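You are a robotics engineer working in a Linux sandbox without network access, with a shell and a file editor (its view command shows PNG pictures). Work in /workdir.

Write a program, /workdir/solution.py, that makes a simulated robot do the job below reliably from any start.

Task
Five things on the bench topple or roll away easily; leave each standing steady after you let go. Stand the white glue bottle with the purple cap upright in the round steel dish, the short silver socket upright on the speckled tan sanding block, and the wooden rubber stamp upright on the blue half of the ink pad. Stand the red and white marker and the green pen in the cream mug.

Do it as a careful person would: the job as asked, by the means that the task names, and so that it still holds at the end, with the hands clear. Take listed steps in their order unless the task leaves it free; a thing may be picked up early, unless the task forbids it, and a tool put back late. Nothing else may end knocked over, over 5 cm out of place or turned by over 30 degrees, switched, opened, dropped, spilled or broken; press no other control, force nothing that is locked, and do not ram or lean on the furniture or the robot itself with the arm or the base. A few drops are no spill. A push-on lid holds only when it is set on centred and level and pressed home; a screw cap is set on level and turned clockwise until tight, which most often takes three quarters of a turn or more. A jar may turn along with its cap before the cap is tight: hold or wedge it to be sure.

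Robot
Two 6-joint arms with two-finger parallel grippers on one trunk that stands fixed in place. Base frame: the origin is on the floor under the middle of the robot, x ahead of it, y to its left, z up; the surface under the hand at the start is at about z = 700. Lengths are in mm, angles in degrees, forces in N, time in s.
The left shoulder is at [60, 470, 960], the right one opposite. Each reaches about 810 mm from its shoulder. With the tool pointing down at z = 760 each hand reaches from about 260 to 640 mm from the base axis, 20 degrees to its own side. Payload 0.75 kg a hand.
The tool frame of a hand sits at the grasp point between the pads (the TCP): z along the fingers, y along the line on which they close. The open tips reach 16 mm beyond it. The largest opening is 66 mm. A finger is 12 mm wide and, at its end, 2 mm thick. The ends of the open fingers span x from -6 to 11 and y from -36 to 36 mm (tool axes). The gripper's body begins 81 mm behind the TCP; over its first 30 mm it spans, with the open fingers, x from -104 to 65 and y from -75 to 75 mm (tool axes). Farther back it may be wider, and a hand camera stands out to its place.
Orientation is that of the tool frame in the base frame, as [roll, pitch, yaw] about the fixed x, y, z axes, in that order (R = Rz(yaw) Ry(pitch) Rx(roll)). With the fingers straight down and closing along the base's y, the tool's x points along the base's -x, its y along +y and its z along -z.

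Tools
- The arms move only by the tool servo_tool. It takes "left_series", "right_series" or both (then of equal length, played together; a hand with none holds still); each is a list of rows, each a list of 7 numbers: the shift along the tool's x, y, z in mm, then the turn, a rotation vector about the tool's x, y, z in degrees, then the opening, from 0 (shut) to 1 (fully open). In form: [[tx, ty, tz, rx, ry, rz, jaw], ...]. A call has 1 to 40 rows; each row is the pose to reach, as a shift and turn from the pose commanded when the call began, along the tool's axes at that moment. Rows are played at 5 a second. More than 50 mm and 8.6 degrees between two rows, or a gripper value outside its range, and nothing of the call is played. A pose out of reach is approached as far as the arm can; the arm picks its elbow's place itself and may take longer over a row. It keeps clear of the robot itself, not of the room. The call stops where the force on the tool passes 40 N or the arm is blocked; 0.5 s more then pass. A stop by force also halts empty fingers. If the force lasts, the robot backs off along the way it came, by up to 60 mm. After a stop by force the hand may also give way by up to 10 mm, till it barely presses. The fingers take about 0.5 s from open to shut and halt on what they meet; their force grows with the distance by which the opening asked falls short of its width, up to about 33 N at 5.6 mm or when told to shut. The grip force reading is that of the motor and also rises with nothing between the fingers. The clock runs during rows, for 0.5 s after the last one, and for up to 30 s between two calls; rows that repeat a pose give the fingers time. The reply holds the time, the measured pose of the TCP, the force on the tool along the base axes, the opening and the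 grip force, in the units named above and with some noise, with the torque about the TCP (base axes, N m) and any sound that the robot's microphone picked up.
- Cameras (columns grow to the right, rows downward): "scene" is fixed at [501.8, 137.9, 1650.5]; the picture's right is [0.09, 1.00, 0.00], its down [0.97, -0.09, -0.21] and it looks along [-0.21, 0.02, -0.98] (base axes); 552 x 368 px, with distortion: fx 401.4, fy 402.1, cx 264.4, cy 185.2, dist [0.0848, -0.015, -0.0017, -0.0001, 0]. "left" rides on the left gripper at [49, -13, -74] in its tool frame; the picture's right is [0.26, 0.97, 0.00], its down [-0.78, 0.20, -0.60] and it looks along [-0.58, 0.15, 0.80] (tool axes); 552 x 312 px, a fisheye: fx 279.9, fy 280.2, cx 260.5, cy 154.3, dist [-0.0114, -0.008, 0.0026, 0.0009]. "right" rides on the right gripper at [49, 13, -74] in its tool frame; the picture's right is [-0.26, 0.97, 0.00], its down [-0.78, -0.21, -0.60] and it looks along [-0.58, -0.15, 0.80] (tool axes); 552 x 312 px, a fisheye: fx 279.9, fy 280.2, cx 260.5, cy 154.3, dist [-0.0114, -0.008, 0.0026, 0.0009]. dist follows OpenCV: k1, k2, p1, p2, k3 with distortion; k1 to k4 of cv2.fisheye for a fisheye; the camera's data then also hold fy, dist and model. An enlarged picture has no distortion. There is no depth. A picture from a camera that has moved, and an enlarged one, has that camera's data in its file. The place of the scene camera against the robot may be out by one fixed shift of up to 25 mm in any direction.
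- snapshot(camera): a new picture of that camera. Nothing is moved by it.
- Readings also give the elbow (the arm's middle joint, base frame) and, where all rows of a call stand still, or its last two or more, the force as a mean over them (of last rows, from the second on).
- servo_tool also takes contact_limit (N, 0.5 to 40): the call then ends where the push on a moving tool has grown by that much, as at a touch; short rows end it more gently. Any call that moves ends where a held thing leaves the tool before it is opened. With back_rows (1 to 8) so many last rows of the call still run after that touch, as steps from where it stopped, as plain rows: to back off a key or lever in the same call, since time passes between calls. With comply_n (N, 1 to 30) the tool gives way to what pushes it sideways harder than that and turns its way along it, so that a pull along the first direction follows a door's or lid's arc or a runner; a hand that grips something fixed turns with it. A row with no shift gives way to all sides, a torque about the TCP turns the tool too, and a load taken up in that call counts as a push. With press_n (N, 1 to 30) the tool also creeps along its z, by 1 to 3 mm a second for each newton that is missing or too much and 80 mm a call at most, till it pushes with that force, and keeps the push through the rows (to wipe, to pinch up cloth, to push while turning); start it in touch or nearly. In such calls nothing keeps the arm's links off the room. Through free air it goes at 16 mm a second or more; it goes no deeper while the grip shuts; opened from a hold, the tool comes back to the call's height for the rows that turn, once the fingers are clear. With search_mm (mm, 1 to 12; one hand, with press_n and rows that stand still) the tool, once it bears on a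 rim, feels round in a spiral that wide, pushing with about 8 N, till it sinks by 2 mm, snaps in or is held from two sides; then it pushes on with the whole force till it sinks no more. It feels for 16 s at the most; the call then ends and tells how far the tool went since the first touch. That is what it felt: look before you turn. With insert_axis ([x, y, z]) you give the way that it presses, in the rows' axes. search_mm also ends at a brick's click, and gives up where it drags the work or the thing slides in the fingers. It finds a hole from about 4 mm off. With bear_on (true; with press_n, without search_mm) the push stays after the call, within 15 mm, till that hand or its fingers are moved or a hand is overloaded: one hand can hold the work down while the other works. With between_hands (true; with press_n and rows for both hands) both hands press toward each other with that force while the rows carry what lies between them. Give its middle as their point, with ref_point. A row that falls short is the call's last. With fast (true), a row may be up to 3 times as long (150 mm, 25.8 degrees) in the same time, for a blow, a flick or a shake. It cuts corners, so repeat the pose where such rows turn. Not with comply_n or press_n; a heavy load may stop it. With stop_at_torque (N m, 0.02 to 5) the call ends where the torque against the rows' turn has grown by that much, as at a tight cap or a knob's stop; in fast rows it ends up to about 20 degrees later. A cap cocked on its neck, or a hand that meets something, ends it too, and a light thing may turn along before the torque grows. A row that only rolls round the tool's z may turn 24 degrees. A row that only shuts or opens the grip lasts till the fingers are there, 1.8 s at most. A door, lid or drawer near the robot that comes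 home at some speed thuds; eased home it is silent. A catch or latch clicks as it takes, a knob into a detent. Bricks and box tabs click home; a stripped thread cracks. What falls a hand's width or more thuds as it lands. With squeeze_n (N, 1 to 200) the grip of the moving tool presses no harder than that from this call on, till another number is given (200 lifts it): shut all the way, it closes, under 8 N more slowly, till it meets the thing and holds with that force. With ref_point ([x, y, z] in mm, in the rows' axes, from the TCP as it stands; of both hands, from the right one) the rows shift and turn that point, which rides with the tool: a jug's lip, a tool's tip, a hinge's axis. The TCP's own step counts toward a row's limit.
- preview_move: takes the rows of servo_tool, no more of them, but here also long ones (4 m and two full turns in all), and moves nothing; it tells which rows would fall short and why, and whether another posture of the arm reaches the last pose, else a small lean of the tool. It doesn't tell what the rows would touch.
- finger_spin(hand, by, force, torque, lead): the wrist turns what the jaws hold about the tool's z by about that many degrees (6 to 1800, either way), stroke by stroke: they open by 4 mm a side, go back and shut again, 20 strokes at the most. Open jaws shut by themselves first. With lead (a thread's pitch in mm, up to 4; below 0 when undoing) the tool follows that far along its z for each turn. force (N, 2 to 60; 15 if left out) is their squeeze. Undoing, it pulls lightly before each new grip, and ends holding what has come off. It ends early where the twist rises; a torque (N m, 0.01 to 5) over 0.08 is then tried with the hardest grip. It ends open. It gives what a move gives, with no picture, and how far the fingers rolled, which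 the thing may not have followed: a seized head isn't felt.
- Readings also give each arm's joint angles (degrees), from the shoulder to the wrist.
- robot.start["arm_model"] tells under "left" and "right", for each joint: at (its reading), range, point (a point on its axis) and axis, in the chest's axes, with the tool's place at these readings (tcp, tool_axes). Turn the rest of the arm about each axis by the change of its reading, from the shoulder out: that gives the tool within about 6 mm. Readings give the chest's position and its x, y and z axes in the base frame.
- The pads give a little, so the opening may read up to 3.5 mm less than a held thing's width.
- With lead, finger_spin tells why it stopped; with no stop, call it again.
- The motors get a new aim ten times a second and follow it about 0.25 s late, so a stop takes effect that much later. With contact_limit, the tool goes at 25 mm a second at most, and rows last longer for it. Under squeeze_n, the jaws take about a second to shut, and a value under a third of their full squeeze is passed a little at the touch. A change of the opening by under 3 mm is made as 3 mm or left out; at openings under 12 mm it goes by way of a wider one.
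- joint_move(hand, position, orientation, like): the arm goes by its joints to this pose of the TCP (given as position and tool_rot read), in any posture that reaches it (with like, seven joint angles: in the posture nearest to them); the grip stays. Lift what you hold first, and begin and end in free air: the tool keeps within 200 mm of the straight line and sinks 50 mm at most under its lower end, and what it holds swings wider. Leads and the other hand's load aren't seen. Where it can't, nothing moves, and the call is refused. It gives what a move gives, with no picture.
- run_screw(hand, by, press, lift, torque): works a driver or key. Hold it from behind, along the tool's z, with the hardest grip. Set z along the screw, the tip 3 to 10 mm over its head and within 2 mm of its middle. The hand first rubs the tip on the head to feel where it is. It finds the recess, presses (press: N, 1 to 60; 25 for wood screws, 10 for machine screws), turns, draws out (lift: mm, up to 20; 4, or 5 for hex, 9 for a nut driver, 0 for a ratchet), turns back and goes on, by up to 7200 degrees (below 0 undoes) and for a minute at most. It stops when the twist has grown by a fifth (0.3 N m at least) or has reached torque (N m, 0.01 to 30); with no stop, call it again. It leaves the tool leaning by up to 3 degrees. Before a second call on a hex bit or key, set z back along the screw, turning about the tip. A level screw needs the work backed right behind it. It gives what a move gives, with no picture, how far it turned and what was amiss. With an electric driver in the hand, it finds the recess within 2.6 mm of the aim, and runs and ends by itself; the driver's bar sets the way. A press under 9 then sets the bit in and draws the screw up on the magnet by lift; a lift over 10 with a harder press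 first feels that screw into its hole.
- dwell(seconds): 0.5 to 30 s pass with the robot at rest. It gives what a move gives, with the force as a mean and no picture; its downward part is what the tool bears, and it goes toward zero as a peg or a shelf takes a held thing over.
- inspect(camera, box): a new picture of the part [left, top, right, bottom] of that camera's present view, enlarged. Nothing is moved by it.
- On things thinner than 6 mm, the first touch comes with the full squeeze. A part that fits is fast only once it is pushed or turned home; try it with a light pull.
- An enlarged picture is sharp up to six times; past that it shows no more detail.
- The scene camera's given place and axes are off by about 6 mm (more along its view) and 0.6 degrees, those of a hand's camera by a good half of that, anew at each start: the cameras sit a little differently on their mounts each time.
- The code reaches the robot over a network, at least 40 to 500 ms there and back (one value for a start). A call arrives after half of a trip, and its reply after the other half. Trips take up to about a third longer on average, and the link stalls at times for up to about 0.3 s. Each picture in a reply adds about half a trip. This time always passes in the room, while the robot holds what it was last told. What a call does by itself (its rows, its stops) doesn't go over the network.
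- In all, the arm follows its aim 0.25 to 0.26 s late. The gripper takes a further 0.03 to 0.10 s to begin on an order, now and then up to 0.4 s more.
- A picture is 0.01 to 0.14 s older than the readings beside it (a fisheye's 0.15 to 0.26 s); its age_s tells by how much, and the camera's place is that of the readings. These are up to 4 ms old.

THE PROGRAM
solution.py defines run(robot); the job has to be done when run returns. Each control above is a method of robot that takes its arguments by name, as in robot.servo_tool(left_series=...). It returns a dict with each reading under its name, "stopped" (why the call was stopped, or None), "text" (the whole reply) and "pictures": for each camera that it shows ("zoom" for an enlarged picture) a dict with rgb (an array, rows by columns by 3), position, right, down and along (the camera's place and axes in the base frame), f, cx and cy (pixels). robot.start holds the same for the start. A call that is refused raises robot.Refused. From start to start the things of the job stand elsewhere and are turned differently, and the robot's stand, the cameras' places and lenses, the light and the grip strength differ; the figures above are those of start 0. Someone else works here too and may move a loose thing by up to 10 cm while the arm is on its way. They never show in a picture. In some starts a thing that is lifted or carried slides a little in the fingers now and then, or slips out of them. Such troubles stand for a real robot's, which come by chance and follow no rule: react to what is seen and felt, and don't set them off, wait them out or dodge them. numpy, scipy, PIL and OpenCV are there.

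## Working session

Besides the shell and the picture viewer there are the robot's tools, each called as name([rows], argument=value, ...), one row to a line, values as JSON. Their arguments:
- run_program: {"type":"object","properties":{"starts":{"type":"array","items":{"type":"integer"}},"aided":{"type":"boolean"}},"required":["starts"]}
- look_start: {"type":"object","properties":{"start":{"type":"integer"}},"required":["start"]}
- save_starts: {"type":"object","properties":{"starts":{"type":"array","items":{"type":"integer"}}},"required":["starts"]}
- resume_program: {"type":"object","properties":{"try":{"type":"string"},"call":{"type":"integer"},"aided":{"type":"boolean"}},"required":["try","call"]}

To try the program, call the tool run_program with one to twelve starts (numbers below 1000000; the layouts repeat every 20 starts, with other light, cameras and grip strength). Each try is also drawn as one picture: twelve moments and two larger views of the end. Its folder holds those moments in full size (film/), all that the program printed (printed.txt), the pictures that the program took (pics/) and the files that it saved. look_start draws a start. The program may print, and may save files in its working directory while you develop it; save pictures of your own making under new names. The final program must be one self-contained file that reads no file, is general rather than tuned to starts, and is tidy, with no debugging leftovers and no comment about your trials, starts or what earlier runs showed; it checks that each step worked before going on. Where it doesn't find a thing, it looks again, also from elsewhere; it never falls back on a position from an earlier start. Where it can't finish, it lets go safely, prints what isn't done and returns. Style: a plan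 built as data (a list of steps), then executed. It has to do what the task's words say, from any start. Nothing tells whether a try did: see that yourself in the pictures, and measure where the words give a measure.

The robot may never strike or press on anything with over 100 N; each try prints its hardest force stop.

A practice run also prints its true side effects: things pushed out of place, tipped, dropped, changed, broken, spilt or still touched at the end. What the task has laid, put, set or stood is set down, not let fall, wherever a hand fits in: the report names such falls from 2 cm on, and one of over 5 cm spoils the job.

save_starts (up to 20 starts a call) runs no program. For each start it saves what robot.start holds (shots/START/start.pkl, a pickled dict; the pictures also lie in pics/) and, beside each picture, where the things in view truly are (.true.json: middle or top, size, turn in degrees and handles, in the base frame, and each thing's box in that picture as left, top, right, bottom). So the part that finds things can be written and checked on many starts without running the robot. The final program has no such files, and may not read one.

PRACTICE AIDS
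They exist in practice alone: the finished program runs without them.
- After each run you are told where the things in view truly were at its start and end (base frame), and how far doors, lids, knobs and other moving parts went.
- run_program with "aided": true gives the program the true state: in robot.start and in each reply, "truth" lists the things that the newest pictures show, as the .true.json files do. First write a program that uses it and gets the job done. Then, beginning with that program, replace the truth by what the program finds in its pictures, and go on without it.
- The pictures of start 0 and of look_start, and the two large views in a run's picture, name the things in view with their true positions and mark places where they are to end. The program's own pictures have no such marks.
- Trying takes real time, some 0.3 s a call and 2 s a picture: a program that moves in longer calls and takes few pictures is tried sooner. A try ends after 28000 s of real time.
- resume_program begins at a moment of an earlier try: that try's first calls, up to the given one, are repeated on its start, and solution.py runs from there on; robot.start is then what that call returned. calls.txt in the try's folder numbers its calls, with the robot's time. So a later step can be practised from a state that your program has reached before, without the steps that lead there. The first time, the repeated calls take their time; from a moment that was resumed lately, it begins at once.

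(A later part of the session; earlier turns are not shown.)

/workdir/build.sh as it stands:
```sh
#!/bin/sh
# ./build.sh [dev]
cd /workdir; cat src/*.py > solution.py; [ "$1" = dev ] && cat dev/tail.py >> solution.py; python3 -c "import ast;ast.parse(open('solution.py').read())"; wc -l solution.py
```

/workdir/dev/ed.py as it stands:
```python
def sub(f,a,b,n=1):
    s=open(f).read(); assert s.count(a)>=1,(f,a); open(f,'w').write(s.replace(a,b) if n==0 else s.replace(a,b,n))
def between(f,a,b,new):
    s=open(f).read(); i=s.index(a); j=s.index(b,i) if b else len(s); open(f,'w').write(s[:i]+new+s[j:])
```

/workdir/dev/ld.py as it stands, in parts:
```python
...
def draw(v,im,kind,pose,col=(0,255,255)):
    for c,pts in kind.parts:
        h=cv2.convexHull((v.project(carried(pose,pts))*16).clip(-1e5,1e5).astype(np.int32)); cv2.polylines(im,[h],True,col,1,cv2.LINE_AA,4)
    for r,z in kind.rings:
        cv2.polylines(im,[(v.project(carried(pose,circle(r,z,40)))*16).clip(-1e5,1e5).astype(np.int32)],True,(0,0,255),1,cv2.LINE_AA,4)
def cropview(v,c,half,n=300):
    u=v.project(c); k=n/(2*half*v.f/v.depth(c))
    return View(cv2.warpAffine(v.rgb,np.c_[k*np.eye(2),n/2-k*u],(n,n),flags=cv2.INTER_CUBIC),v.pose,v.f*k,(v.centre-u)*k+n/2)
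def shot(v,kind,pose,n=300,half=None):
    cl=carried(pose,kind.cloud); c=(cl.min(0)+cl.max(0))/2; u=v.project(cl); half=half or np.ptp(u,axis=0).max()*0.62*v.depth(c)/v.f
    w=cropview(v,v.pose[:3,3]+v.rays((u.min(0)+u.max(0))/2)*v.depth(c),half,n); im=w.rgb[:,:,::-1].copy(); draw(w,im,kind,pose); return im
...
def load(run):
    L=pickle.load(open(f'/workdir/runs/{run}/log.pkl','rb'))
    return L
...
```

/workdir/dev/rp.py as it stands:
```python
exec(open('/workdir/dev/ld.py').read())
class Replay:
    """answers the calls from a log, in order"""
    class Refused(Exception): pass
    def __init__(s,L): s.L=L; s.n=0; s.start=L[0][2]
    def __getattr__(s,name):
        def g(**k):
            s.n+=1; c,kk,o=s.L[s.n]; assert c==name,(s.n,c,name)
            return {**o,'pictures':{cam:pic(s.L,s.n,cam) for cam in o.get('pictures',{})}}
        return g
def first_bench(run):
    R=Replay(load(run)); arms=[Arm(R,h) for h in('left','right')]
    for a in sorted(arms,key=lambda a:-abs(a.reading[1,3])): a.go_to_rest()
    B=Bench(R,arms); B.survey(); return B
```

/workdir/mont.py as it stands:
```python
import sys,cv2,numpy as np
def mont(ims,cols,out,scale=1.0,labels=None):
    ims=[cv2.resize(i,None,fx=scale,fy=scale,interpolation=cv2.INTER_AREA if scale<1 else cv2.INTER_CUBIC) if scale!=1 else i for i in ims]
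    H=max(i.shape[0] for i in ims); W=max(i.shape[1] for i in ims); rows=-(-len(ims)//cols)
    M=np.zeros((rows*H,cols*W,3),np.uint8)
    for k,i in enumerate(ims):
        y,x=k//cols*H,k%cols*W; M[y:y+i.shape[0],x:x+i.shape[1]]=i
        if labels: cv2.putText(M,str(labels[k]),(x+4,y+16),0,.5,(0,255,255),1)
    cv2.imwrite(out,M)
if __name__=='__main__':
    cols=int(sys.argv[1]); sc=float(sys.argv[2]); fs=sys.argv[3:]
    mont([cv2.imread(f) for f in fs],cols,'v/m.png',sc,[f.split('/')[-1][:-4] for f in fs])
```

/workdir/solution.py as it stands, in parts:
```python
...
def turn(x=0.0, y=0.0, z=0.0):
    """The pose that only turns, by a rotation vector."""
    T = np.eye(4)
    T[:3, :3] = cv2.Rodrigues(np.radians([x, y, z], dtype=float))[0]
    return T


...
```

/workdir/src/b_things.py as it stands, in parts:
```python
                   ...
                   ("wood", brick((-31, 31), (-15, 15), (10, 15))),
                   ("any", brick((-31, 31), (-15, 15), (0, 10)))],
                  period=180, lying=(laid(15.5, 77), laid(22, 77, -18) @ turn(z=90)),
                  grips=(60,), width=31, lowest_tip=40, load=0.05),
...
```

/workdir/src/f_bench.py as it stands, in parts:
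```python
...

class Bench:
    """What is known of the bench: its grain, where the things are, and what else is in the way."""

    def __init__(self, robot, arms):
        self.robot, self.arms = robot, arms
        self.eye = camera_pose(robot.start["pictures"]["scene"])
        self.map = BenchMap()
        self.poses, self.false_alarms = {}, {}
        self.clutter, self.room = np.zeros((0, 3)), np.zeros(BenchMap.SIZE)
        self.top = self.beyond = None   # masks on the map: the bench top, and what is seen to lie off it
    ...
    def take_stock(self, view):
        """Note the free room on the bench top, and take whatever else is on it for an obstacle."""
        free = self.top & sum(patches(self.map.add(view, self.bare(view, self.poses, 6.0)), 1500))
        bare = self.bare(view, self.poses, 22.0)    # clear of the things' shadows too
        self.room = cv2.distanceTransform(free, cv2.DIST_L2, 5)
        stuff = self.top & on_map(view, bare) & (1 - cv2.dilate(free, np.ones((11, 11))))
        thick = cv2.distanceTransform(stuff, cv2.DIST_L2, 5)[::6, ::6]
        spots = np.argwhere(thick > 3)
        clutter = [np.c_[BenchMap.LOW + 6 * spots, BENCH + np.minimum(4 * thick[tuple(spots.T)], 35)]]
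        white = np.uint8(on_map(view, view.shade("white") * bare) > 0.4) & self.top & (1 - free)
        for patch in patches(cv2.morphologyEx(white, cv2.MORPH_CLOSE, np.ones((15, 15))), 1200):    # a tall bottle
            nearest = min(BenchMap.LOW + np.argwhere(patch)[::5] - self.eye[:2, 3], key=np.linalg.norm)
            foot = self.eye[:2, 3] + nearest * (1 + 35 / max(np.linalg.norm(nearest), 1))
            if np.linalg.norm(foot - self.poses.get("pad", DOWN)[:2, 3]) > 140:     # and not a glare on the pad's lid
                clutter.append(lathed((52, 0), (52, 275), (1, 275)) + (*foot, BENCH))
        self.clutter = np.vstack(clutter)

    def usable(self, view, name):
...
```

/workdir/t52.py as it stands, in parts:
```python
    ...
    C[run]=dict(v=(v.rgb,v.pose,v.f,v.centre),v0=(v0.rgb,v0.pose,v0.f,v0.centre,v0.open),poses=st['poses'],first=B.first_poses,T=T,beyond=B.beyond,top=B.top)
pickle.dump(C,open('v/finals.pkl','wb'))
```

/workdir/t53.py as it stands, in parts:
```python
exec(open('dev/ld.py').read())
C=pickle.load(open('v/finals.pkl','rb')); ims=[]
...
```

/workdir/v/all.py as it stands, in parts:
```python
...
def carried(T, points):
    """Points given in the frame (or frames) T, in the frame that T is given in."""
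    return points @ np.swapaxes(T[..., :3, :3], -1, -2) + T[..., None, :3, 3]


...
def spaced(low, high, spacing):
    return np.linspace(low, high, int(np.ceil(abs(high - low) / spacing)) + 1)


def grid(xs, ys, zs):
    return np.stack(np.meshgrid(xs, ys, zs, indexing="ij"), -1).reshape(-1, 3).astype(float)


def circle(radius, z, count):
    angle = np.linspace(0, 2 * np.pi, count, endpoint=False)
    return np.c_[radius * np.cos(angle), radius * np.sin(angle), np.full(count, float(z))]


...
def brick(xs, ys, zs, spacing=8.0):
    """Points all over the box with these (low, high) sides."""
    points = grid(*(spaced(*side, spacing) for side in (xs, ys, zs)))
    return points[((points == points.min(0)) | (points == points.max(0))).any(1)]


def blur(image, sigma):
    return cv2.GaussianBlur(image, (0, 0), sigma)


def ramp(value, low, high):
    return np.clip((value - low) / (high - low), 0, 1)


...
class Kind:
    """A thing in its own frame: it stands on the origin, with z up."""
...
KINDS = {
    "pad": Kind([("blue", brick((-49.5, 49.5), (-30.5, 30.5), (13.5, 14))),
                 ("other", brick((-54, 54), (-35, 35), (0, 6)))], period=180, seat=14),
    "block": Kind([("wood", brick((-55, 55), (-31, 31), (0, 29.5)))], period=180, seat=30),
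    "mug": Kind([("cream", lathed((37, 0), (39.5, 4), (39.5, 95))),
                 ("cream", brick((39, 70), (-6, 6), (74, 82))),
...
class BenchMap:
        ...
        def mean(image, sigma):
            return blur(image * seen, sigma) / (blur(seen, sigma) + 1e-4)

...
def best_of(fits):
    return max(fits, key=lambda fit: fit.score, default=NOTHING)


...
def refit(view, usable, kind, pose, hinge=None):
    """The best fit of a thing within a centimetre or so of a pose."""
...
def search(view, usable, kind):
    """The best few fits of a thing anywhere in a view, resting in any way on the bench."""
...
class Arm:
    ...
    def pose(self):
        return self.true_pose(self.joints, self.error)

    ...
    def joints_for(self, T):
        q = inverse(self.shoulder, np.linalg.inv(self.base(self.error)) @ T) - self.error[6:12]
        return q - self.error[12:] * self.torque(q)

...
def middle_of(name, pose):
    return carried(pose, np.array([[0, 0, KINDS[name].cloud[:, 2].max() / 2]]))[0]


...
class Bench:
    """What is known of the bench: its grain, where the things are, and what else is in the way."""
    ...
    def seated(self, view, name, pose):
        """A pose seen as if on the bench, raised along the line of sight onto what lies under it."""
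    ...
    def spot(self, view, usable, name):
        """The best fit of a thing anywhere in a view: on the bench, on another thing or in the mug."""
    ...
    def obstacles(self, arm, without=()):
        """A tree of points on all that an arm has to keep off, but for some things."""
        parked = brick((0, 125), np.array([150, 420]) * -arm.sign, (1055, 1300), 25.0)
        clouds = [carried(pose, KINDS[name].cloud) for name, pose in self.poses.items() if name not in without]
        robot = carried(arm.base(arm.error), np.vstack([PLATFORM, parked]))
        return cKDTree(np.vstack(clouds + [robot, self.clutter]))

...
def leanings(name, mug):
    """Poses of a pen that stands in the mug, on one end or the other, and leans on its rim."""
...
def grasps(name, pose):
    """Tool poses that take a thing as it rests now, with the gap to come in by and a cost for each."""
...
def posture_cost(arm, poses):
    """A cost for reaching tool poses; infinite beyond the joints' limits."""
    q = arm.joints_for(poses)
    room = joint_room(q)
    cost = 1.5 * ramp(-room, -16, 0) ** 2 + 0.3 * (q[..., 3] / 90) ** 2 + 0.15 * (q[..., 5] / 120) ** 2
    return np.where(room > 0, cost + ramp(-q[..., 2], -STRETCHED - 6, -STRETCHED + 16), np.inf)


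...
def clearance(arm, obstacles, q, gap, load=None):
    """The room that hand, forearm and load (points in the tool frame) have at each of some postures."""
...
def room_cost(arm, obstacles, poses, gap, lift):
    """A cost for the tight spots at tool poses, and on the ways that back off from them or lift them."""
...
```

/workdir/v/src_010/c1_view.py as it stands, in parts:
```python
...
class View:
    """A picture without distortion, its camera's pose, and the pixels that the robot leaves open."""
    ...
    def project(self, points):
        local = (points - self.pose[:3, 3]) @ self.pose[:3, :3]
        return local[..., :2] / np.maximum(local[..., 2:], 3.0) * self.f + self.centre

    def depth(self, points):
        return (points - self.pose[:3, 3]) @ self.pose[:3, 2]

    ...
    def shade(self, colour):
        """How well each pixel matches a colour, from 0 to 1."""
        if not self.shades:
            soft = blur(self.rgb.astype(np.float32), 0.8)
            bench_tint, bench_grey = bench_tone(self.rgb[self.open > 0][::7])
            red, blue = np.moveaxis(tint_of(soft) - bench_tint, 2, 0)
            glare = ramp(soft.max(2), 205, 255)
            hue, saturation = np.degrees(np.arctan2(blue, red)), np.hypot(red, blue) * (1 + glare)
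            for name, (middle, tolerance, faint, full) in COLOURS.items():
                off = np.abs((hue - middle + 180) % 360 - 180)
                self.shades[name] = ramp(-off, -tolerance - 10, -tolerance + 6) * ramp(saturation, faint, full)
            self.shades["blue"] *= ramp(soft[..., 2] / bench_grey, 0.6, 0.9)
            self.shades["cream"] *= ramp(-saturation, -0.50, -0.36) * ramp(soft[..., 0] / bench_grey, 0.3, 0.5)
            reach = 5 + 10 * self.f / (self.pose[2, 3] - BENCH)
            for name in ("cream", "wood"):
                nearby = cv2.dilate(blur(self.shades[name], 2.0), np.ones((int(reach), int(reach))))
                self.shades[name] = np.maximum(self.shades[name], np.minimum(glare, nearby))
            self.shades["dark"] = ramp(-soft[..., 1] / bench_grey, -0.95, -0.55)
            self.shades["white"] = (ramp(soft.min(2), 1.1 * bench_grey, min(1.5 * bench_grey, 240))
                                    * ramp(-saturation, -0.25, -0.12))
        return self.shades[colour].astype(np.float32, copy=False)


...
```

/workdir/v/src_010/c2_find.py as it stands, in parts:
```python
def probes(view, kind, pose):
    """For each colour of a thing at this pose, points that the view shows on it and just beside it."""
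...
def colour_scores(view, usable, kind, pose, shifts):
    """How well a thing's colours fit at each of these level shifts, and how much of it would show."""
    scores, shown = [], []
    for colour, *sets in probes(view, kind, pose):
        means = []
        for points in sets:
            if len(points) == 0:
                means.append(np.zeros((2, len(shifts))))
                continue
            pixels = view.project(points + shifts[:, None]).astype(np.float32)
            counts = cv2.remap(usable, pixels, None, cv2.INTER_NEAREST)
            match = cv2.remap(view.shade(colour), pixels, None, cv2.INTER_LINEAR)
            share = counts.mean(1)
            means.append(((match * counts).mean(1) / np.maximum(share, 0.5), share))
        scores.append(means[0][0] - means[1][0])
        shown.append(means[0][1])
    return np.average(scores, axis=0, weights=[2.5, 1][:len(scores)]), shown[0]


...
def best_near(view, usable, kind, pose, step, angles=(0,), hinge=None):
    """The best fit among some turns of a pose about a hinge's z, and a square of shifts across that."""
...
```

```bash
cd /workdir && cat > e1.py <<'EOF'
exec(open('dev/ed.py').read())
sub('src/c1_view.py','''            for name in ("cream", "wood"):
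                nearby = cv2.dilate(blur(self.shades[name], 2.0), np.ones((int(reach), int(reach))))
                self.shades[name] = np.maximum(self.shades[name], np.minimum(glare, nearby))
''','''            violet = ramp(-np.abs(hue), -65, -50) * ramp(saturation, 0.12, 0.18)    # varnish that mirrors the ink
            for name, sheen in ("cream", glare), ("wood", np.maximum(glare, violet)):
                nearby = cv2.dilate(blur(self.shades[name], 2.0), np.ones((int(reach), int(reach))))
                self.shades[name] = np.maximum(self.shades[name], np.minimum(sheen, nearby))
''')
EOF
python3 e1.py && cat > t54.py <<'EOF'
exec(open('dev/ld.py').read())
C=pickle.load(open('v/finals.pkl','rb')); ims=[]
name='stamp'
for run,c in C.items():
    v=View(*c['v']); v0=View(*c['v0'][:4]); v0.open=c['v0'][4]
    B=Bench.__new__(Bench); B.poses=dict(c['poses']); B.first_poses=c['first']; B.first_view=v0; B.beyond=c['beyond']
    near=refit(v,v.open,KINDS[name],B.poses[name]); B.poses.pop(name)
    usable=B.usable(v,name); o=[]
    for rest in KINDS[name].rests:
        k=replace(KINDS[name]); k.rests=[rest]
        fits=[refit(v,usable,k,B.seated(v,name,f.pose)) for f in search(v,usable,k)]
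        f=best_of([f for f in fits if np.linalg.norm(middle_of(name,f.pose)[:2]-c['T'][name][0][:2])<50]); o.append(round(float(f.score),2))
    f=B.spot(v,usable,name)
    print(run,round(float(near.score),2),o,'spot',round(float(f.score),2),round(f.pose[2,2],2),np.round(f.pose[:3,3]-near.pose[:3,3],1),flush=True)
    cc=B.poses['pad'][:3,3]+(0,0,40); u=v.project(cc); k=200/(2*60*v.f/v.depth(cc))
    ims.append(shot(v,KINDS[name],near.pose,200,60))
    ims.append(cv2.cvtColor((cv2.warpAffine(v.shade('wood'),np.c_[k*np.eye(2),100-k*u],(200,200))*255).astype(np.uint8),cv2.COLOR_GRAY2BGR))
cv2.imwrite('v/m.png',np.vstack([np.hstack(ims[i:i+8]) for i in range(0,len(ims)-7,8)]))
EOF
time python3 t54.py
```

```text
011_start20 0.91 [0.91, 0.4, 0.55] spot 0.91 1.0 [ 0.1 -0.   0. ]
011_start35 0.88 [0.88, 0.38, 0.54] spot 0.88 1.0 [0.1 0.2 0. ]
011_start36 0.76 [0.76, 0.43, 0.59] spot 0.76 1.0 [0.3 0.2 0. ]
011_start37 0.9 [0.91, 0.45, 0.58] spot 0.91 1.0 [ 0.4 -0.2  0. ]
011_start38 0.9 [0.91, 0.49, 0.69] spot 0.91 1.0 [0.  0.1 0. ]
011_start39 0.87 [0.87, 0.4, 0.62] spot 0.87 1.0 [0.  0.3 0. ]
011_start41 0.89 [0.88, 0.44, 0.55] spot 0.88 1.0 [ 0.2 -0.1 -0. ]
011_start42 0.92 [0.92, 0.46, 0.6] spot 0.92 1.0 [-0.1  0.2  0. ]
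011_start43 0.88 [0.88, 0.47, 0.66] spot 0.88 1.0 [ 0.  -0.1  0. ]
011_start44 0.92 [0.92, 0.49, 0.69] spot 0.92 1.0 [ 0.4 -0.6 -0. ]
009_start9 0.88 [0.88, 0.46, 0.58] spot 0.88 1.0 [ 0.1 -0.2  0. ]
009_start10 0.91 [0.91, 0.43, 0.57] spot 0.91 1.0 [-0.3 -0.   0. ]
009_start11 0.93 [0.92, 0.43, 0.0] spot 0.92 1.0 [-0.  -0.1 -0. ]
009_start12 0.91 [0.9, 0.43, 0.6] spot 0.9 1.0 [-0.  -0.5  0. ]
009_start13 0.91 [0.91, 0.43, 0.68] spot 0.91 1.0 [ 0.3 -0.1  0. ]
009_start14 0.91 [0.92, 0.44, 0.55] spot 0.92 1.0 [0.1 0.3 0. ]
008_start5 0.93 [0.92, 0.45, 0.65] spot 0.92 1.0 [-0.1  0.2  0. ]
008_start6 0.89 [0.89, 0.45, 0.53] spot 0.89 1.0 [ 0.2 -0.  -0. ]
008_start7 0.92 [0.91, 0.46, 0.59] spot 0.91 1.0 [-0.   0.1  0. ]
008_start8 0.9 [0.9, 0.51, 0.62] spot 0.9 1.0 [-0.1 -0.3  0. ]
real	2m20.550s
user	2m12.821s
sys	0m1.271s
```

```bash
cd /workdir && cat > t55.py <<'EOF'
exec(open('dev/ld.py').read())
C=pickle.load(open('v/finals.pkl','rb')); ims=[]
for run,c in C.items():
    v=View(*c['v0'][:4]); v.open=c['v0'][4]; P=c['first']['pad']
    o=[]
    for side in (-1,1):
        rim=carried(P,brick((-54,54),side*np.array([50,107]),(12,12),4.0))
        rim0=np.vstack([grid(spaced(-52,52,4),[side*105],[12]),grid((-52,52),side*spaced(45,105,4),[12])])
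        u=v.project(carried(P,rim0)).astype(np.float32)[None]
        d=cv2.dilate(v.shade('dark'),np.ones((5,5)))
        o.append(round(float(cv2.remap(d,u,None,cv2.INTER_NEAREST).mean()),2))
    side=(-1,1)[np.argmax(o)]
    w=cropview(v,P[:3,3],130,260); im=w.rgb[:,:,::-1].copy()
    k=Kind([('x',brick((-54,54),side*np.array([37,107]),(0,12)))]); draw(w,im,k,P); ims.append(im)
    print(run,o)
cv2.imwrite('v/m.png',np.vstack([np.hstack(ims[i:i+5]) for i in range(0,len(ims)-4,5)]))
EOF
time python3 t55.py
```

```text
011_start20 [0.93, 0.03]
011_start35 [0.01, 0.89]
011_start36 [0.77, 0.01]
011_start37 [0.0, 0.79]
011_start38 [0.83, 0.36]
011_start39 [0.83, 0.0]
011_start41 [0.96, 0.01]
011_start42 [0.14, 0.8]
011_start43 [0.87, 0.0]
011_start44 [0.52, 0.23]
009_start9 [0.92, 0.0]
009_start10 [0.0, 0.9]
009_start11 [0.83, 0.0]
009_start12 [0.01, 0.85]
009_start13 [0.99, 0.01]
009_start14 [0.97, 0.05]
008_start5 [0.03, 0.7]
008_start6 [0.7, 0.57]
008_start7 [0.14, 0.91]
008_start8 [0.09, 0.73]
real	0m11.204s
user	0m9.408s
sys	0m0.846s
```

View /workdir/v/m.png

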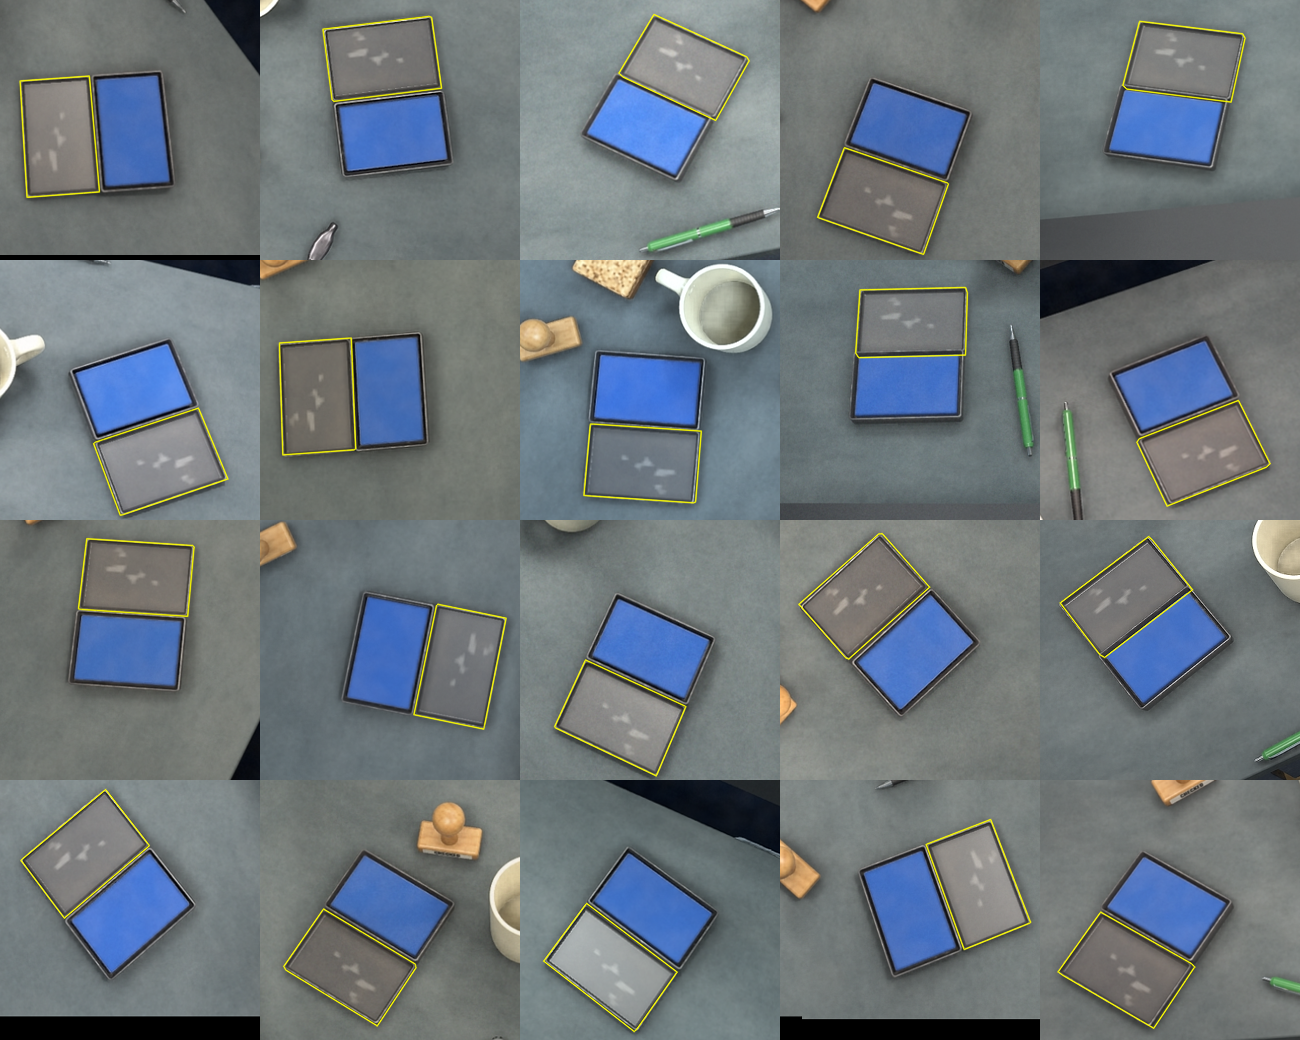

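```bash
cd /workdir && cat > e1.py <<'EOF'
exec(open('dev/ed.py').read())
sub('src/f_bench.py','''class Bench:
''','''def lid_of(view, pad):
    """Points on the ink pad's open lid, which lies to the side where its thin dark rim shows."""
    lines = cv2.dilate(cv2.morphologyEx(view.shade("dark"), cv2.MORPH_TOPHAT, np.ones((15, 15))), np.ones((5, 5)))
    rim = np.vstack([grid(spaced(-52, 52, 4), [105], [12]), grid((-52, 52), spaced(45, 105, 4), [12])])
    side = max((pad, pad @ turn(z=180)), key=lambda pose: cv2.remap(
        lines, np.float32([view.project(carried(pose, rim))]), None, cv2.INTER_NEAREST).mean())
    return carried(side, brick((-54, 54), (37, 107), (6, 12)))


class Bench:
''')
sub('src/f_bench.py','''        self.clutter = np.vstack(clutter)
''','''        if "pad" in self.poses:
            clutter.append(lid_of(view, self.poses["pad"]))
        self.clutter = np.vstack(clutter)
''')
EOF
python3 e1.py && cat > t55.py <<'EOF'
exec(open('dev/ld.py').read())
C=pickle.load(open('v/finals.pkl','rb')); ims=[]
for run,c in C.items():
  for v,P in ((View(*c['v0'][:4]),c['first']['pad']),(View(*c['v']),c['poses']['pad'])):
    w=cropview(v,P[:3,3],130,160); im=w.rgb[:,:,::-1].copy()
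    k=Kind([('x',lid_of(v,P))]); draw(w,im,k,np.eye(4)); ims.append(im)
cv2.imwrite('v/m.png',np.vstack([np.hstack(ims[i:i+8]) for i in range(0,len(ims)-7,8)]))
EOF
time python3 t55.py; cat dev/only.py; ./build.sh dev; cat dev/only.py >> solution.py
```

```text
import sys as _sys
ONLY=("bottle",)
PLAN_=list(PLAN); _done=Bench.is_done
def _is(b,n,w): return _done(b,n,w) or (n not in ONLY and _sys._getframe(1).f_code.co_name in('<listcomp>','run') and 'step' in _sys._getframe(1).f_locals)
Bench.is_done=_is
1760 solution.py
real	0m20.154s
user	0m17.592s
sys	0m0.826s
```

View /workdir/v/m.png

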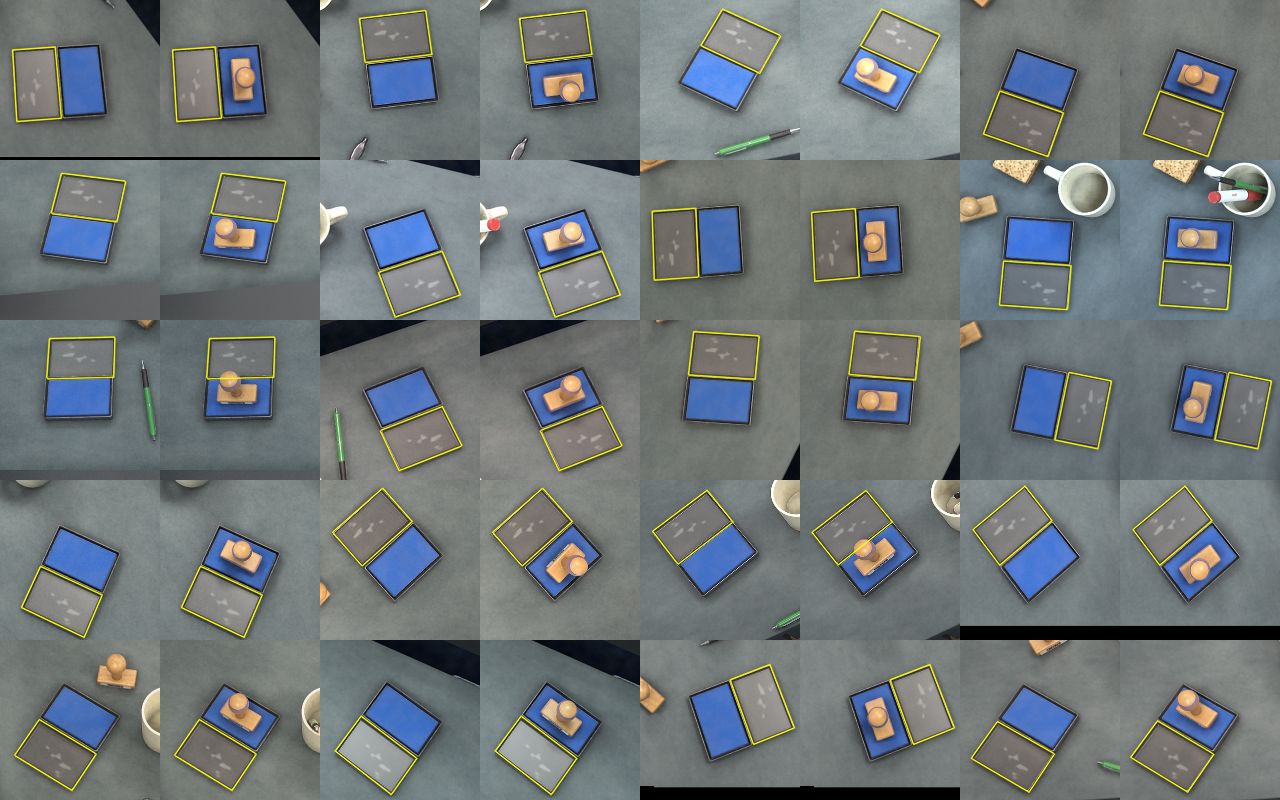

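```bash
cd /workdir && ./build.sh dev; sed 's/("bottle",)/("stamp",)/' dev/only.py >> solution.py; tail -5 solution.py; ls runs/015_start15 runs/010_start15; head -3 runs/015_start15/calls.txt
```

```text
1760 solution.py
import sys as _sys
ONLY=("stamp",)
PLAN_=list(PLAN); _done=Bench.is_done
def _is(b,n,w): return _done(b,n,w) or (n not in ONLY and _sys._getframe(1).f_code.co_name in('<listcomp>','run') and 'step' in _sys._getframe(1).f_locals)
Bench.is_done=_is
runs/010_start15:
calls.txt
film
film.png
log.pkl
pics
printed.txt
solution.py
trace.txt

runs/015_start15:
calls.txt
film
film.png
log.pkl
pics
printed.txt
solution.py
trace.txt
1 1.8 s joint_move
2 4.0 s joint_move
3 4.0 s inspect
```

resume_program(try="010_start15", call=99, aided=true)

```text
start 15: the program ran to its end; ended at 266 s after 86 calls; force stops 0; side effects: stamp tipped; socket was dropped, not set down; stamp was dropped, not set down; rubber stamp was let fall 7 cm into its place; picture: runs/017_start15/film.png
truly, at the start (base frame, mm): glue bottle middle [279.0, -335.0, 787.0], turned 1.0 degrees; screw dish top [500.0, -240.0, 714.0], turned -90.0 degrees; 19 mm socket middle [388.0, -256.0, 714.0], turned -87.0 degrees; sanding block middle [550.0, -100.0, 715.0], turned -90.0 degrees; rubber stamp middle [547.0, 28.0, 739.0], turned 64.0 degrees; ink pad top [474.0, 175.0, 714.0], turned 118.0 degrees; marker pen middle [268.0, -150.0, 709.0], turned 138.0 degrees; mug middle [378.0, -7.0, 747.0], turned 105.0 degrees; pen middle [248.0, -3.0, 705.0], turned 54.0 degrees; ink pad middle [442.0, 158.0, 708.0], turned 118.0 degrees; spray bottle trigger middle [494.0, -466.0, 925.0], turned to -0.0 degrees (shut 0.0, open 20.0); steel parts dish middle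 [500.0, -240.0, 721.0], turned -90.0 degrees; spray bottle middle [530.0, -460.0, 835.0], turned 10.0 degrees; cross-head screwdriver middle [753.0, 6.0, 711.0], turned -22.0 degrees; parts drawer middle [367.0, -170.0, 591.0], slid to 0.0 (shut 0.0, open 330.0)
truly, at the end (base frame, mm): glue bottle middle [281.0, -333.0, 787.0], turned 2.0 degrees; screw dish top [500.0, -240.0, 714.0], turned -90.0 degrees; 19 mm socket middle [357.0, -247.0, 714.0], turned -151.0 degrees; sanding block middle [550.0, -100.0, 715.0], turned -90.0 degrees; rubber stamp middle [443.0, 62.0, 716.0], turned 98.0 degrees; ink pad top [474.0, 175.0, 714.0], turned 117.0 degrees; marker pen middle [268.0, -150.0, 709.0], turned 138.0 degrees; mug middle [378.0, -7.0, 747.0], turned 105.0 degrees; pen middle [248.0, -3.0, 705.0], turned 54.0 degrees
truly, parts that move: spray bottle trigger turns from 0 (shut) to 20 (open) degrees: -0 at the start, -0 to -0 on the way, -0 at the end; parts drawer slides from 0 (shut) to 330 (open) mm: 0 at the start, 0 to 0 on the way, 0 at the end
stamp to pad: no arm has a clear way to do it
stamp to pad: no arm has a clear way to do it
stamp to pad: no arm has a clear way to do it
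stamp to pad: no arm has a clear way to do it
stamp to pad: no arm has a clear way to do it
stamp to pad: no arm has a clear way to do it
stamp to pad: no arm has a clear way to do it
stamp to pad: no arm has a clear way to do it
stamp to pad: no arm has a clear way to do it
not done: the stamp isn't standing on or in the pad
calls 82 time 192.5 real 246
```

```bash
cd /workdir && head -20 runs/017_start15/trace.txt | cut -c1-250; cat > t56.py <<'EOF'
exec(open('dev/rp.py').read())
B=first_bench('017_start15'); v=B.first_view
P=B.poses['stamp']; print(P.round(2))
w=cropview(v,P[:3,3],160,700); im=w.rgb[:,:,::-1].copy(); draw(w,im,KINDS['stamp'],P)
for p in w.project(B.clutter): cv2.circle(im,p.astype(int),1,(0,0,255),-1)
cv2.imwrite('v/m.png',im)
tools,openings,costs=grasps('stamp',P)
for arm in B.arms:
    pc=posture_cost(arm,tools); ob=B.obstacles(arm,['stamp'])
    rc=room_cost(arm,ob,tools,openings[0],60.)
    print(arm.side,len(tools),np.isfinite(pc).sum(),np.isfinite(rc).sum(),np.isfinite(pc+rc).sum())
    q=arm.joints_for(tools); print(np.sort(clearance(arm,ob,q,openings[0]))[::-1][:20].round(1))
pickle.dump((B.poses,B.clutter,B.room),open('v/b17.pkl','wb'))
EOF
python3 t56.py
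```

```text
[10] survey pad[494 174 707] block[571 -100 715] mug[402 -24 748] dish[521 -240 721] bottle[301 -333 788] stamp[791 -307 722] marker[290 -152 709] pen[269 -4 705] socket[379 -246 714]
[10] plan_move EXC Setback('no arm has a clear way to do it')
[18] survey pad[494 174 707] block[571 -100 715] mug[403 -24 748] dish[521 -240 721] bottle[301 -333 788] stamp[791 -307 722] marker[290 -152 709] pen[269 -4 705] socket[379 -246 714]
[18] plan_move EXC Setback('no arm has a clear way to do it')
[26] survey pad[494 174 707] block[571 -100 715] mug[403 -24 748] dish[521 -240 721] bottle[301 -333 788] stamp[791 -307 722] marker[290 -152 709] pen[269 -4 705] socket[379 -246 714]
[26] plan_move EXC Setback('no arm has a clear way to do it')
[34] survey pad[494 174 707] block[571 -100 715] mug[403 -24 748] dish[521 -240 721] bottle[301 -333 788] stamp[791 -307 722] marker[290 -152 709] pen[269 -4 705] socket[379 -246 714]
[34] plan_move EXC Setback('no arm has a clear way to do it')
[42] survey pad[494 174 707] block[571 -100 715] mug[403 -24 748] dish[521 -240 721] bottle[301 -333 788] stamp[791 -307 722] marker[290 -152 709] pen[269 -4 705] socket[379 -246 714]
[42] plan_move EXC Setback('no arm has a clear way to do it')
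[50] survey pad[494 174 707] block[571 -100 715] mug[403 -24 748] dish[521 -240 721] bottle[301 -333 788] stamp[791 -307 722] marker[290 -152 709] pen[269 -4 705] socket[379 -246 714]
[50] plan_move EXC Setback('no arm has a clear way to do it')
[58] survey pad[494 174 707] block[571 -100 715] mug[403 -24 748] dish[521 -240 721] bottle[301 -333 788] stamp[791 -307 722] marker[290 -152 709] pen[269 -4 705] socket[379 -246 714]
[58] plan_move EXC Setback('no arm has a clear way to do it')
[66] survey pad[494 174 707] block[571 -100 715] mug[403 -24 748] dish[521 -240 721] bottle[301 -333 788] stamp[791 -307 722] marker[290 -152 709] pen[269 -4 705] socket[379 -246 714]
[66] plan_move EXC Setback('no arm has a clear way to do it')
[74] survey pad[494 174 707] block[571 -100 715] mug[403 -24 748] dish[521 -240 721] bottle[301 -333 788] stamp[791 -307 722] marker[290 -152 709] pen[269 -4 705] socket[379 -246 714]
[74] plan_move EXC Setback('no arm has a clear way to do it')
[82] survey pad[494 174 707] block[571 -100 715] mug[403 -24 748] dish[521 -240 721] bottle[301 -333 788] stamp[791 -307 722] marker[290 -152 709] pen[269 -4 705] socket[379 -246 714]
[[   0.19   -0.8     0.57  769.4 ]
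 [  -0.25   -0.6    -0.76 -278.22]
 [   0.95    0.     -0.31  733.9 ]
 [   0.      0.      0.      1.  ]]
left 106 0 0 0
[32.4 27.9 27.8 26.9 25.8 24.7 22.3 21.5 21.3 21.1 21.1 19.6 18.6 15.5 15.  13.3 12.4 11.9 11.3 11.1]
right 106 0 0 0
[18.5 17.8 15.5 13.   7.8  7.4  7.2  6.5  6.   5.4  5.3  4.5  4.3  4.2  3.7  3.6  3.5  3.3  2.3  2.1]
```

View /workdir/v/m.png

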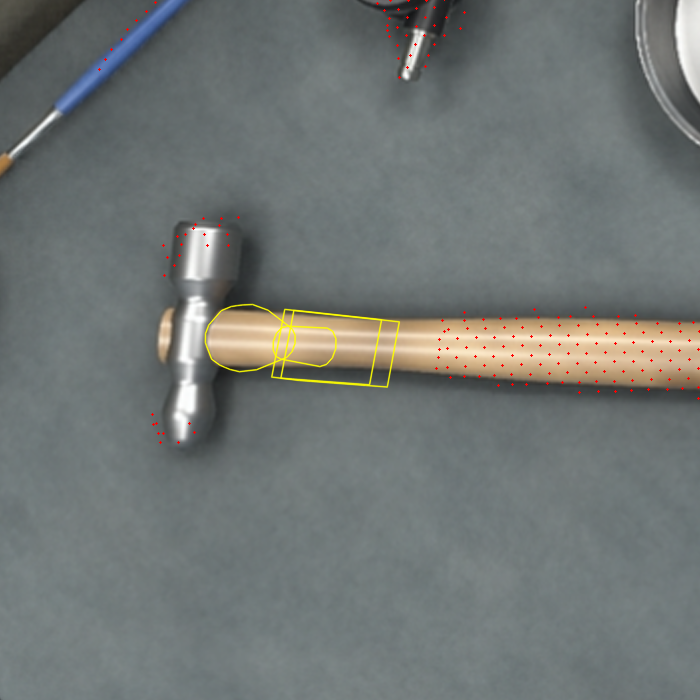

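```bash
cd /workdir && cat > t57.py <<'EOF'
exec(open('dev/rp.py').read())
name='stamp'; ims=[]
for run in sys.argv[1:]:
    B=first_bench(run); v=B.first_view; B.poses.pop(name); u=B.usable(v,name)
    for f in search(v,u,KINDS[name]):
        g=refit(v,u,KINDS[name],B.seated(v,name,f.pose)); print(run,round(float(f.score),2),round(float(g.score),2),round(float(g.shown),2),g.pose[2,:3].round(1),middle_of(name,g.pose).round())
        ims.append(shot(v,KINDS[name],g.pose,200,70))
cv2.imwrite('v/m.png',np.vstack([np.hstack(ims[i:i+7]) for i in range(0,len(ims)-6,7)]))
EOF
python3 t57.py 017_start15 016_start19
```

```text
017_start15 0.75 0.8 1.0 [ 1.   0.  -0.3] [ 791. -308.  722.]
017_start15 0.65 0.71 0.48 [ 1.   0.  -0.3] [ 891. -428.  722.]
017_start15 0.62 0.75 1.0 [0. 1. 0.] [461.  60. 716.]
017_start15 0.6 0.73 1.0 [ 1.   0.  -0.3] [463.  61. 722.]
017_start15 0.59 0.67 1.0 [ 1.   0.  -0.3] [ 510. -572.  722.]
017_start15 0.56 0.67 1.0 [ 1.   0.  -0.3] [ 510. -572.  722.]
017_start15 0.51 0.62 1.0 [0. 0. 1.] [ 794. -309.  738.]
016_start19 0.77 0.8 1.0 [ 1.   0.  -0.3] [576. 303. 722.]
016_start19 0.76 0.85 1.0 [ 1.   0.  -0.3] [ 818. -256.  722.]
016_start19 0.58 0.61 1.0 [ 1.   0.  -0.3] [ 709. -124.  722.]
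016_start19 0.58 0.6 1.0 [ 1.   0.  -0.3] [652. -69. 722.]
016_start19 0.57 0.6 1.0 [ 1.   0.  -0.3] [ 689. -472.  722.]
016_start19 0.54 0.56 1.0 [0. 1. 0.] [ 825. -244.  716.]
016_start19 0.52 0.81 1.0 [ 1.   0.  -0.3] [583. 298. 722.]
```

View /workdir/v/m.png

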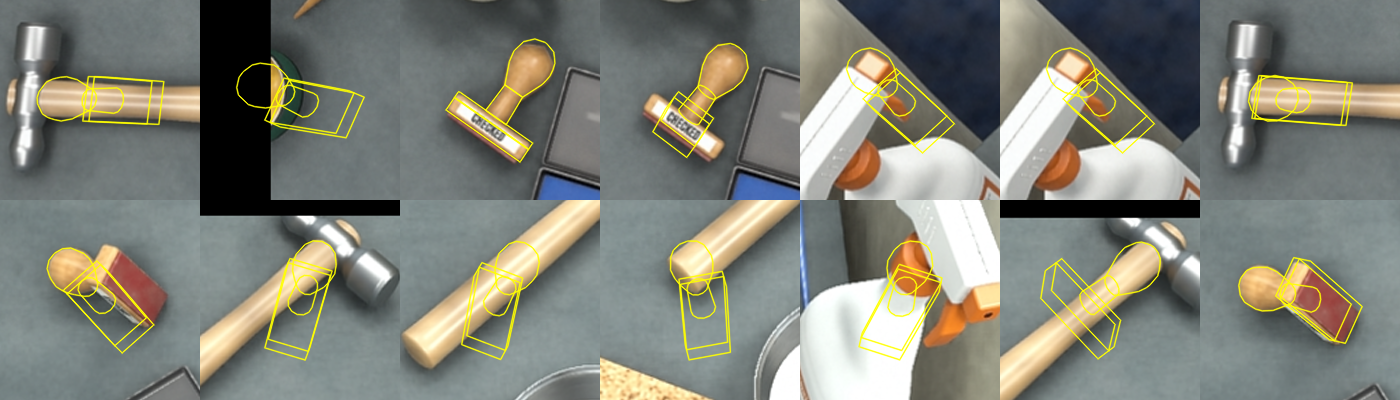

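```bash
cd /workdir && cat > t58.py <<'EOF'
exec(open('dev/ld.py').read())
C=pickle.load(open('v/finals.pkl','rb'))
for run,c in C.items():
    v=View(*c['v']); v0=View(*c['v0'][:4]); v0.open=c['v0'][4]
    B=Bench.__new__(Bench); B.poses=dict(c['poses']); B.first_poses=c['first']; B.first_view=v0; B.beyond=c['beyond']
    o=[]
    for name in ('marker','pen'):
        B.poses.pop(name,None); u=B.usable(v,name)
        fit=best_of(best_near(v,u,KINDS[name],pose,1.2) for pose in leanings(name,B.poses['mug'])); B.poses[name]=fit.pose
        o.append(f"{name} {1.7*fit.score:.2f}")
    o.append('stamp %.2f'%refit(v,v.open,KINDS['stamp'],B.poses['stamp']).score)
    o+=['first']+['%.2f'%refit(v0,v0.open,KINDS[n],c['first'][n]).score for n in ('stamp','bottle','marker','pen')]
    print(run,*o,flush=True)
EOF
python3 t58.py > v/before.txt
cat > e1.py <<'EOF'
exec(open('dev/ed.py').read())
sub('src/b_things.py','''                   ("any", brick((-31, 31), (-15, 15), (0, 10)))],
''','''                   ("any", brick((-31, 31), (-15, 15), (0, 10))),
                   ("red", brick((-29, 29), (-13, 13), (0, 0)))],
''')
sub('src/c2_find.py','''    scores, shown = [], []
    for colour, *sets in probes(view, kind, pose):
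''','''    scores, weights, shown = [], [], []
    for colour, *sets in probes(view, kind, pose):
''')
sub('src/c2_find.py','''        shown.append(means[0][1])
    return np.average(scores, axis=0, weights=[2.5, 1][:len(scores)]), shown[0]
''','''        weights.append(min(1, len(sets[0]) / 200) if weights else 2.5)
        shown.append(means[0][1])
    return np.average(scores, axis=0, weights=weights), shown[0]
''')
EOF
python3 e1.py; python3 t58.py > v/after.txt; paste v/before.txt v/after.txt; python3 t57.py 017_start15 016_start19
```

```text
011_start20 marker 0.99 pen 0.88 stamp 0.91 first 0.91 0.85 0.80 0.73	011_start20 marker 0.99 pen 0.92 stamp 0.90 first 0.90 0.85 0.80 0.73
011_start35 marker 0.76 pen 1.08 stamp 0.88 first 0.91 0.90 0.80 0.79	011_start35 marker 0.76 pen 1.08 stamp 0.87 first 0.91 0.90 0.80 0.79
011_start36 marker 1.17 pen 0.44 stamp 0.76 first 0.90 0.85 0.75 0.75	011_start36 marker 1.17 pen 0.41 stamp 0.77 first 0.90 0.85 0.75 0.75
011_start37 marker 1.15 pen 1.13 stamp 0.90 first 0.87 0.78 0.78 0.77	011_start37 marker 1.15 pen 1.17 stamp 0.91 first 0.88 0.78 0.78 0.77
011_start38 marker 1.41 pen 1.02 stamp 0.90 first 0.90 0.89 0.73 0.76	011_start38 marker 1.41 pen 1.02 stamp 0.90 first 0.91 0.89 0.73 0.76
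011_start39 marker 0.86 pen 0.84 stamp 0.87 first 0.84 0.81 0.73 0.72	011_start39 marker 0.86 pen 0.84 stamp 0.87 first 0.83 0.81 0.73 0.72
011_start41 marker 1.18 pen 0.69 stamp 0.89 first 0.93 0.89 0.74 0.77	011_start41 marker 1.18 pen 0.70 stamp 0.89 first 0.91 0.89 0.74 0.77
011_start42 marker 1.02 pen 1.01 stamp 0.92 first 0.90 0.79 0.58 0.77	011_start42 marker 1.02 pen 1.01 stamp 0.92 first 0.90 0.79 0.58 0.77
011_start43 marker 0.43 pen 1.09 stamp 0.88 first 0.93 0.89 0.68 0.80	011_start43 marker 0.43 pen 1.09 stamp 0.87 first 0.93 0.89 0.68 0.80
011_start44 marker 1.23 pen 0.80 stamp 0.92 first 0.90 0.87 0.77 0.78	011_start44 marker 1.23 pen 0.80 stamp 0.92 first 0.88 0.87 0.77 0.78
009_start9 marker 1.34 pen 1.26 stamp 0.88 first 0.95 0.90 0.78 0.76	009_start9 marker 1.34 pen 1.26 stamp 0.89 first 0.95 0.90 0.78 0.76
009_start10 marker 1.04 pen 0.97 stamp 0.91 first 0.92 0.88 0.80 0.80	009_start10 marker 1.04 pen 0.97 stamp 0.91 first 0.92 0.88 0.80 0.80
009_start11 marker 1.17 pen 0.79 stamp 0.93 first 0.93 0.88 0.80 0.75	009_start11 marker 1.17 pen 0.79 stamp 0.93 first 0.92 0.88 0.80 0.75
009_start12 marker 1.10 pen 1.13 stamp 0.91 first 0.90 0.88 0.78 0.76	009_start12 marker 1.10 pen 1.13 stamp 0.90 first 0.88 0.88 0.78 0.76
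009_start13 marker 1.19 pen 0.89 stamp 0.91 first 0.93 0.91 0.76 0.73	009_start13 marker 1.19 pen 0.89 stamp 0.90 first 0.94 0.91 0.76 0.73
009_start14 marker 1.26 pen 0.80 stamp 0.91 first 0.90 0.87 0.77 0.74	009_start14 marker 1.26 pen 0.80 stamp 0.91 first 0.88 0.87 0.77 0.74
008_start5 marker 0.79 pen 0.26 stamp 0.93 first 0.90 0.88 0.83 0.74	008_start5 marker 0.77 pen 0.24 stamp 0.92 first 0.90 0.88 0.83 0.74
008_start6 marker 1.34 pen 0.86 stamp 0.89 first 0.90 0.87 0.77 0.74	008_start6 marker 1.34 pen 0.86 stamp 0.89 first 0.90 0.87 0.77 0.74
008_start7 marker 0.69 pen 0.67 stamp 0.92 first 0.94 0.87 0.79 0.76	008_start7 marker 0.69 pen 0.83 stamp 0.90 first 0.93 0.87 0.79 0.76
008_start8 marker 0.84 pen 1.29 stamp 0.90 first 0.84 0.91 0.82 0.75	008_start8 marker 0.84 pen 1.34 stamp 0.90 first 0.61 0.91 0.82 0.75
017_start15 0.65 0.76 1.0 [0. 1. 0.] [461.  60. 716.]
017_start15 0.51 0.62 1.0 [0. 0. 1.] [ 793. -309.  738.]
017_start15 0.51 0.55 1.0 [0. 0. 1.] [458.  57. 738.]
017_start15 0.5 0.57 1.0 [ 1.   0.  -0.3] [ 791. -308.  722.]
017_start15 0.46 0.68 1.0 [0. 0. 1.] [ 645. -142.  738.]
017_start15 0.45 0.49 0.48 [ 1.   0.  -0.3] [ 890. -428.  722.]
017_start15 0.45 0.7 1.0 [0. 0. 1.] [ 697. -202.  738.]
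016_start19 0.82 0.82 1.0 [ 1.   0.  -0.3] [582. 298. 722.]
016_start19 0.51 0.61 1.0 [ 1.   0.  -0.3] [ 818. -255.  722.]
016_start19 0.43 0.44 1.0 [ 1.   0.  -0.3] [ 689. -466.  722.]
016_start19 0.42 0.43 1.0 [ 1.   0.  -0.3] [650. -69. 722.]
016_start19 0.42 0.46 1.0 [ 1.   0.  -0.3] [684. -81. 722.]
016_start19 0.41 0.82 1.0 [ 1.   0.  -0.3] [582. 298. 722.]
016_start19 0.41 0.43 1.0 [ 1.   0.  -0.3] [ 717. -134.  722.]
```

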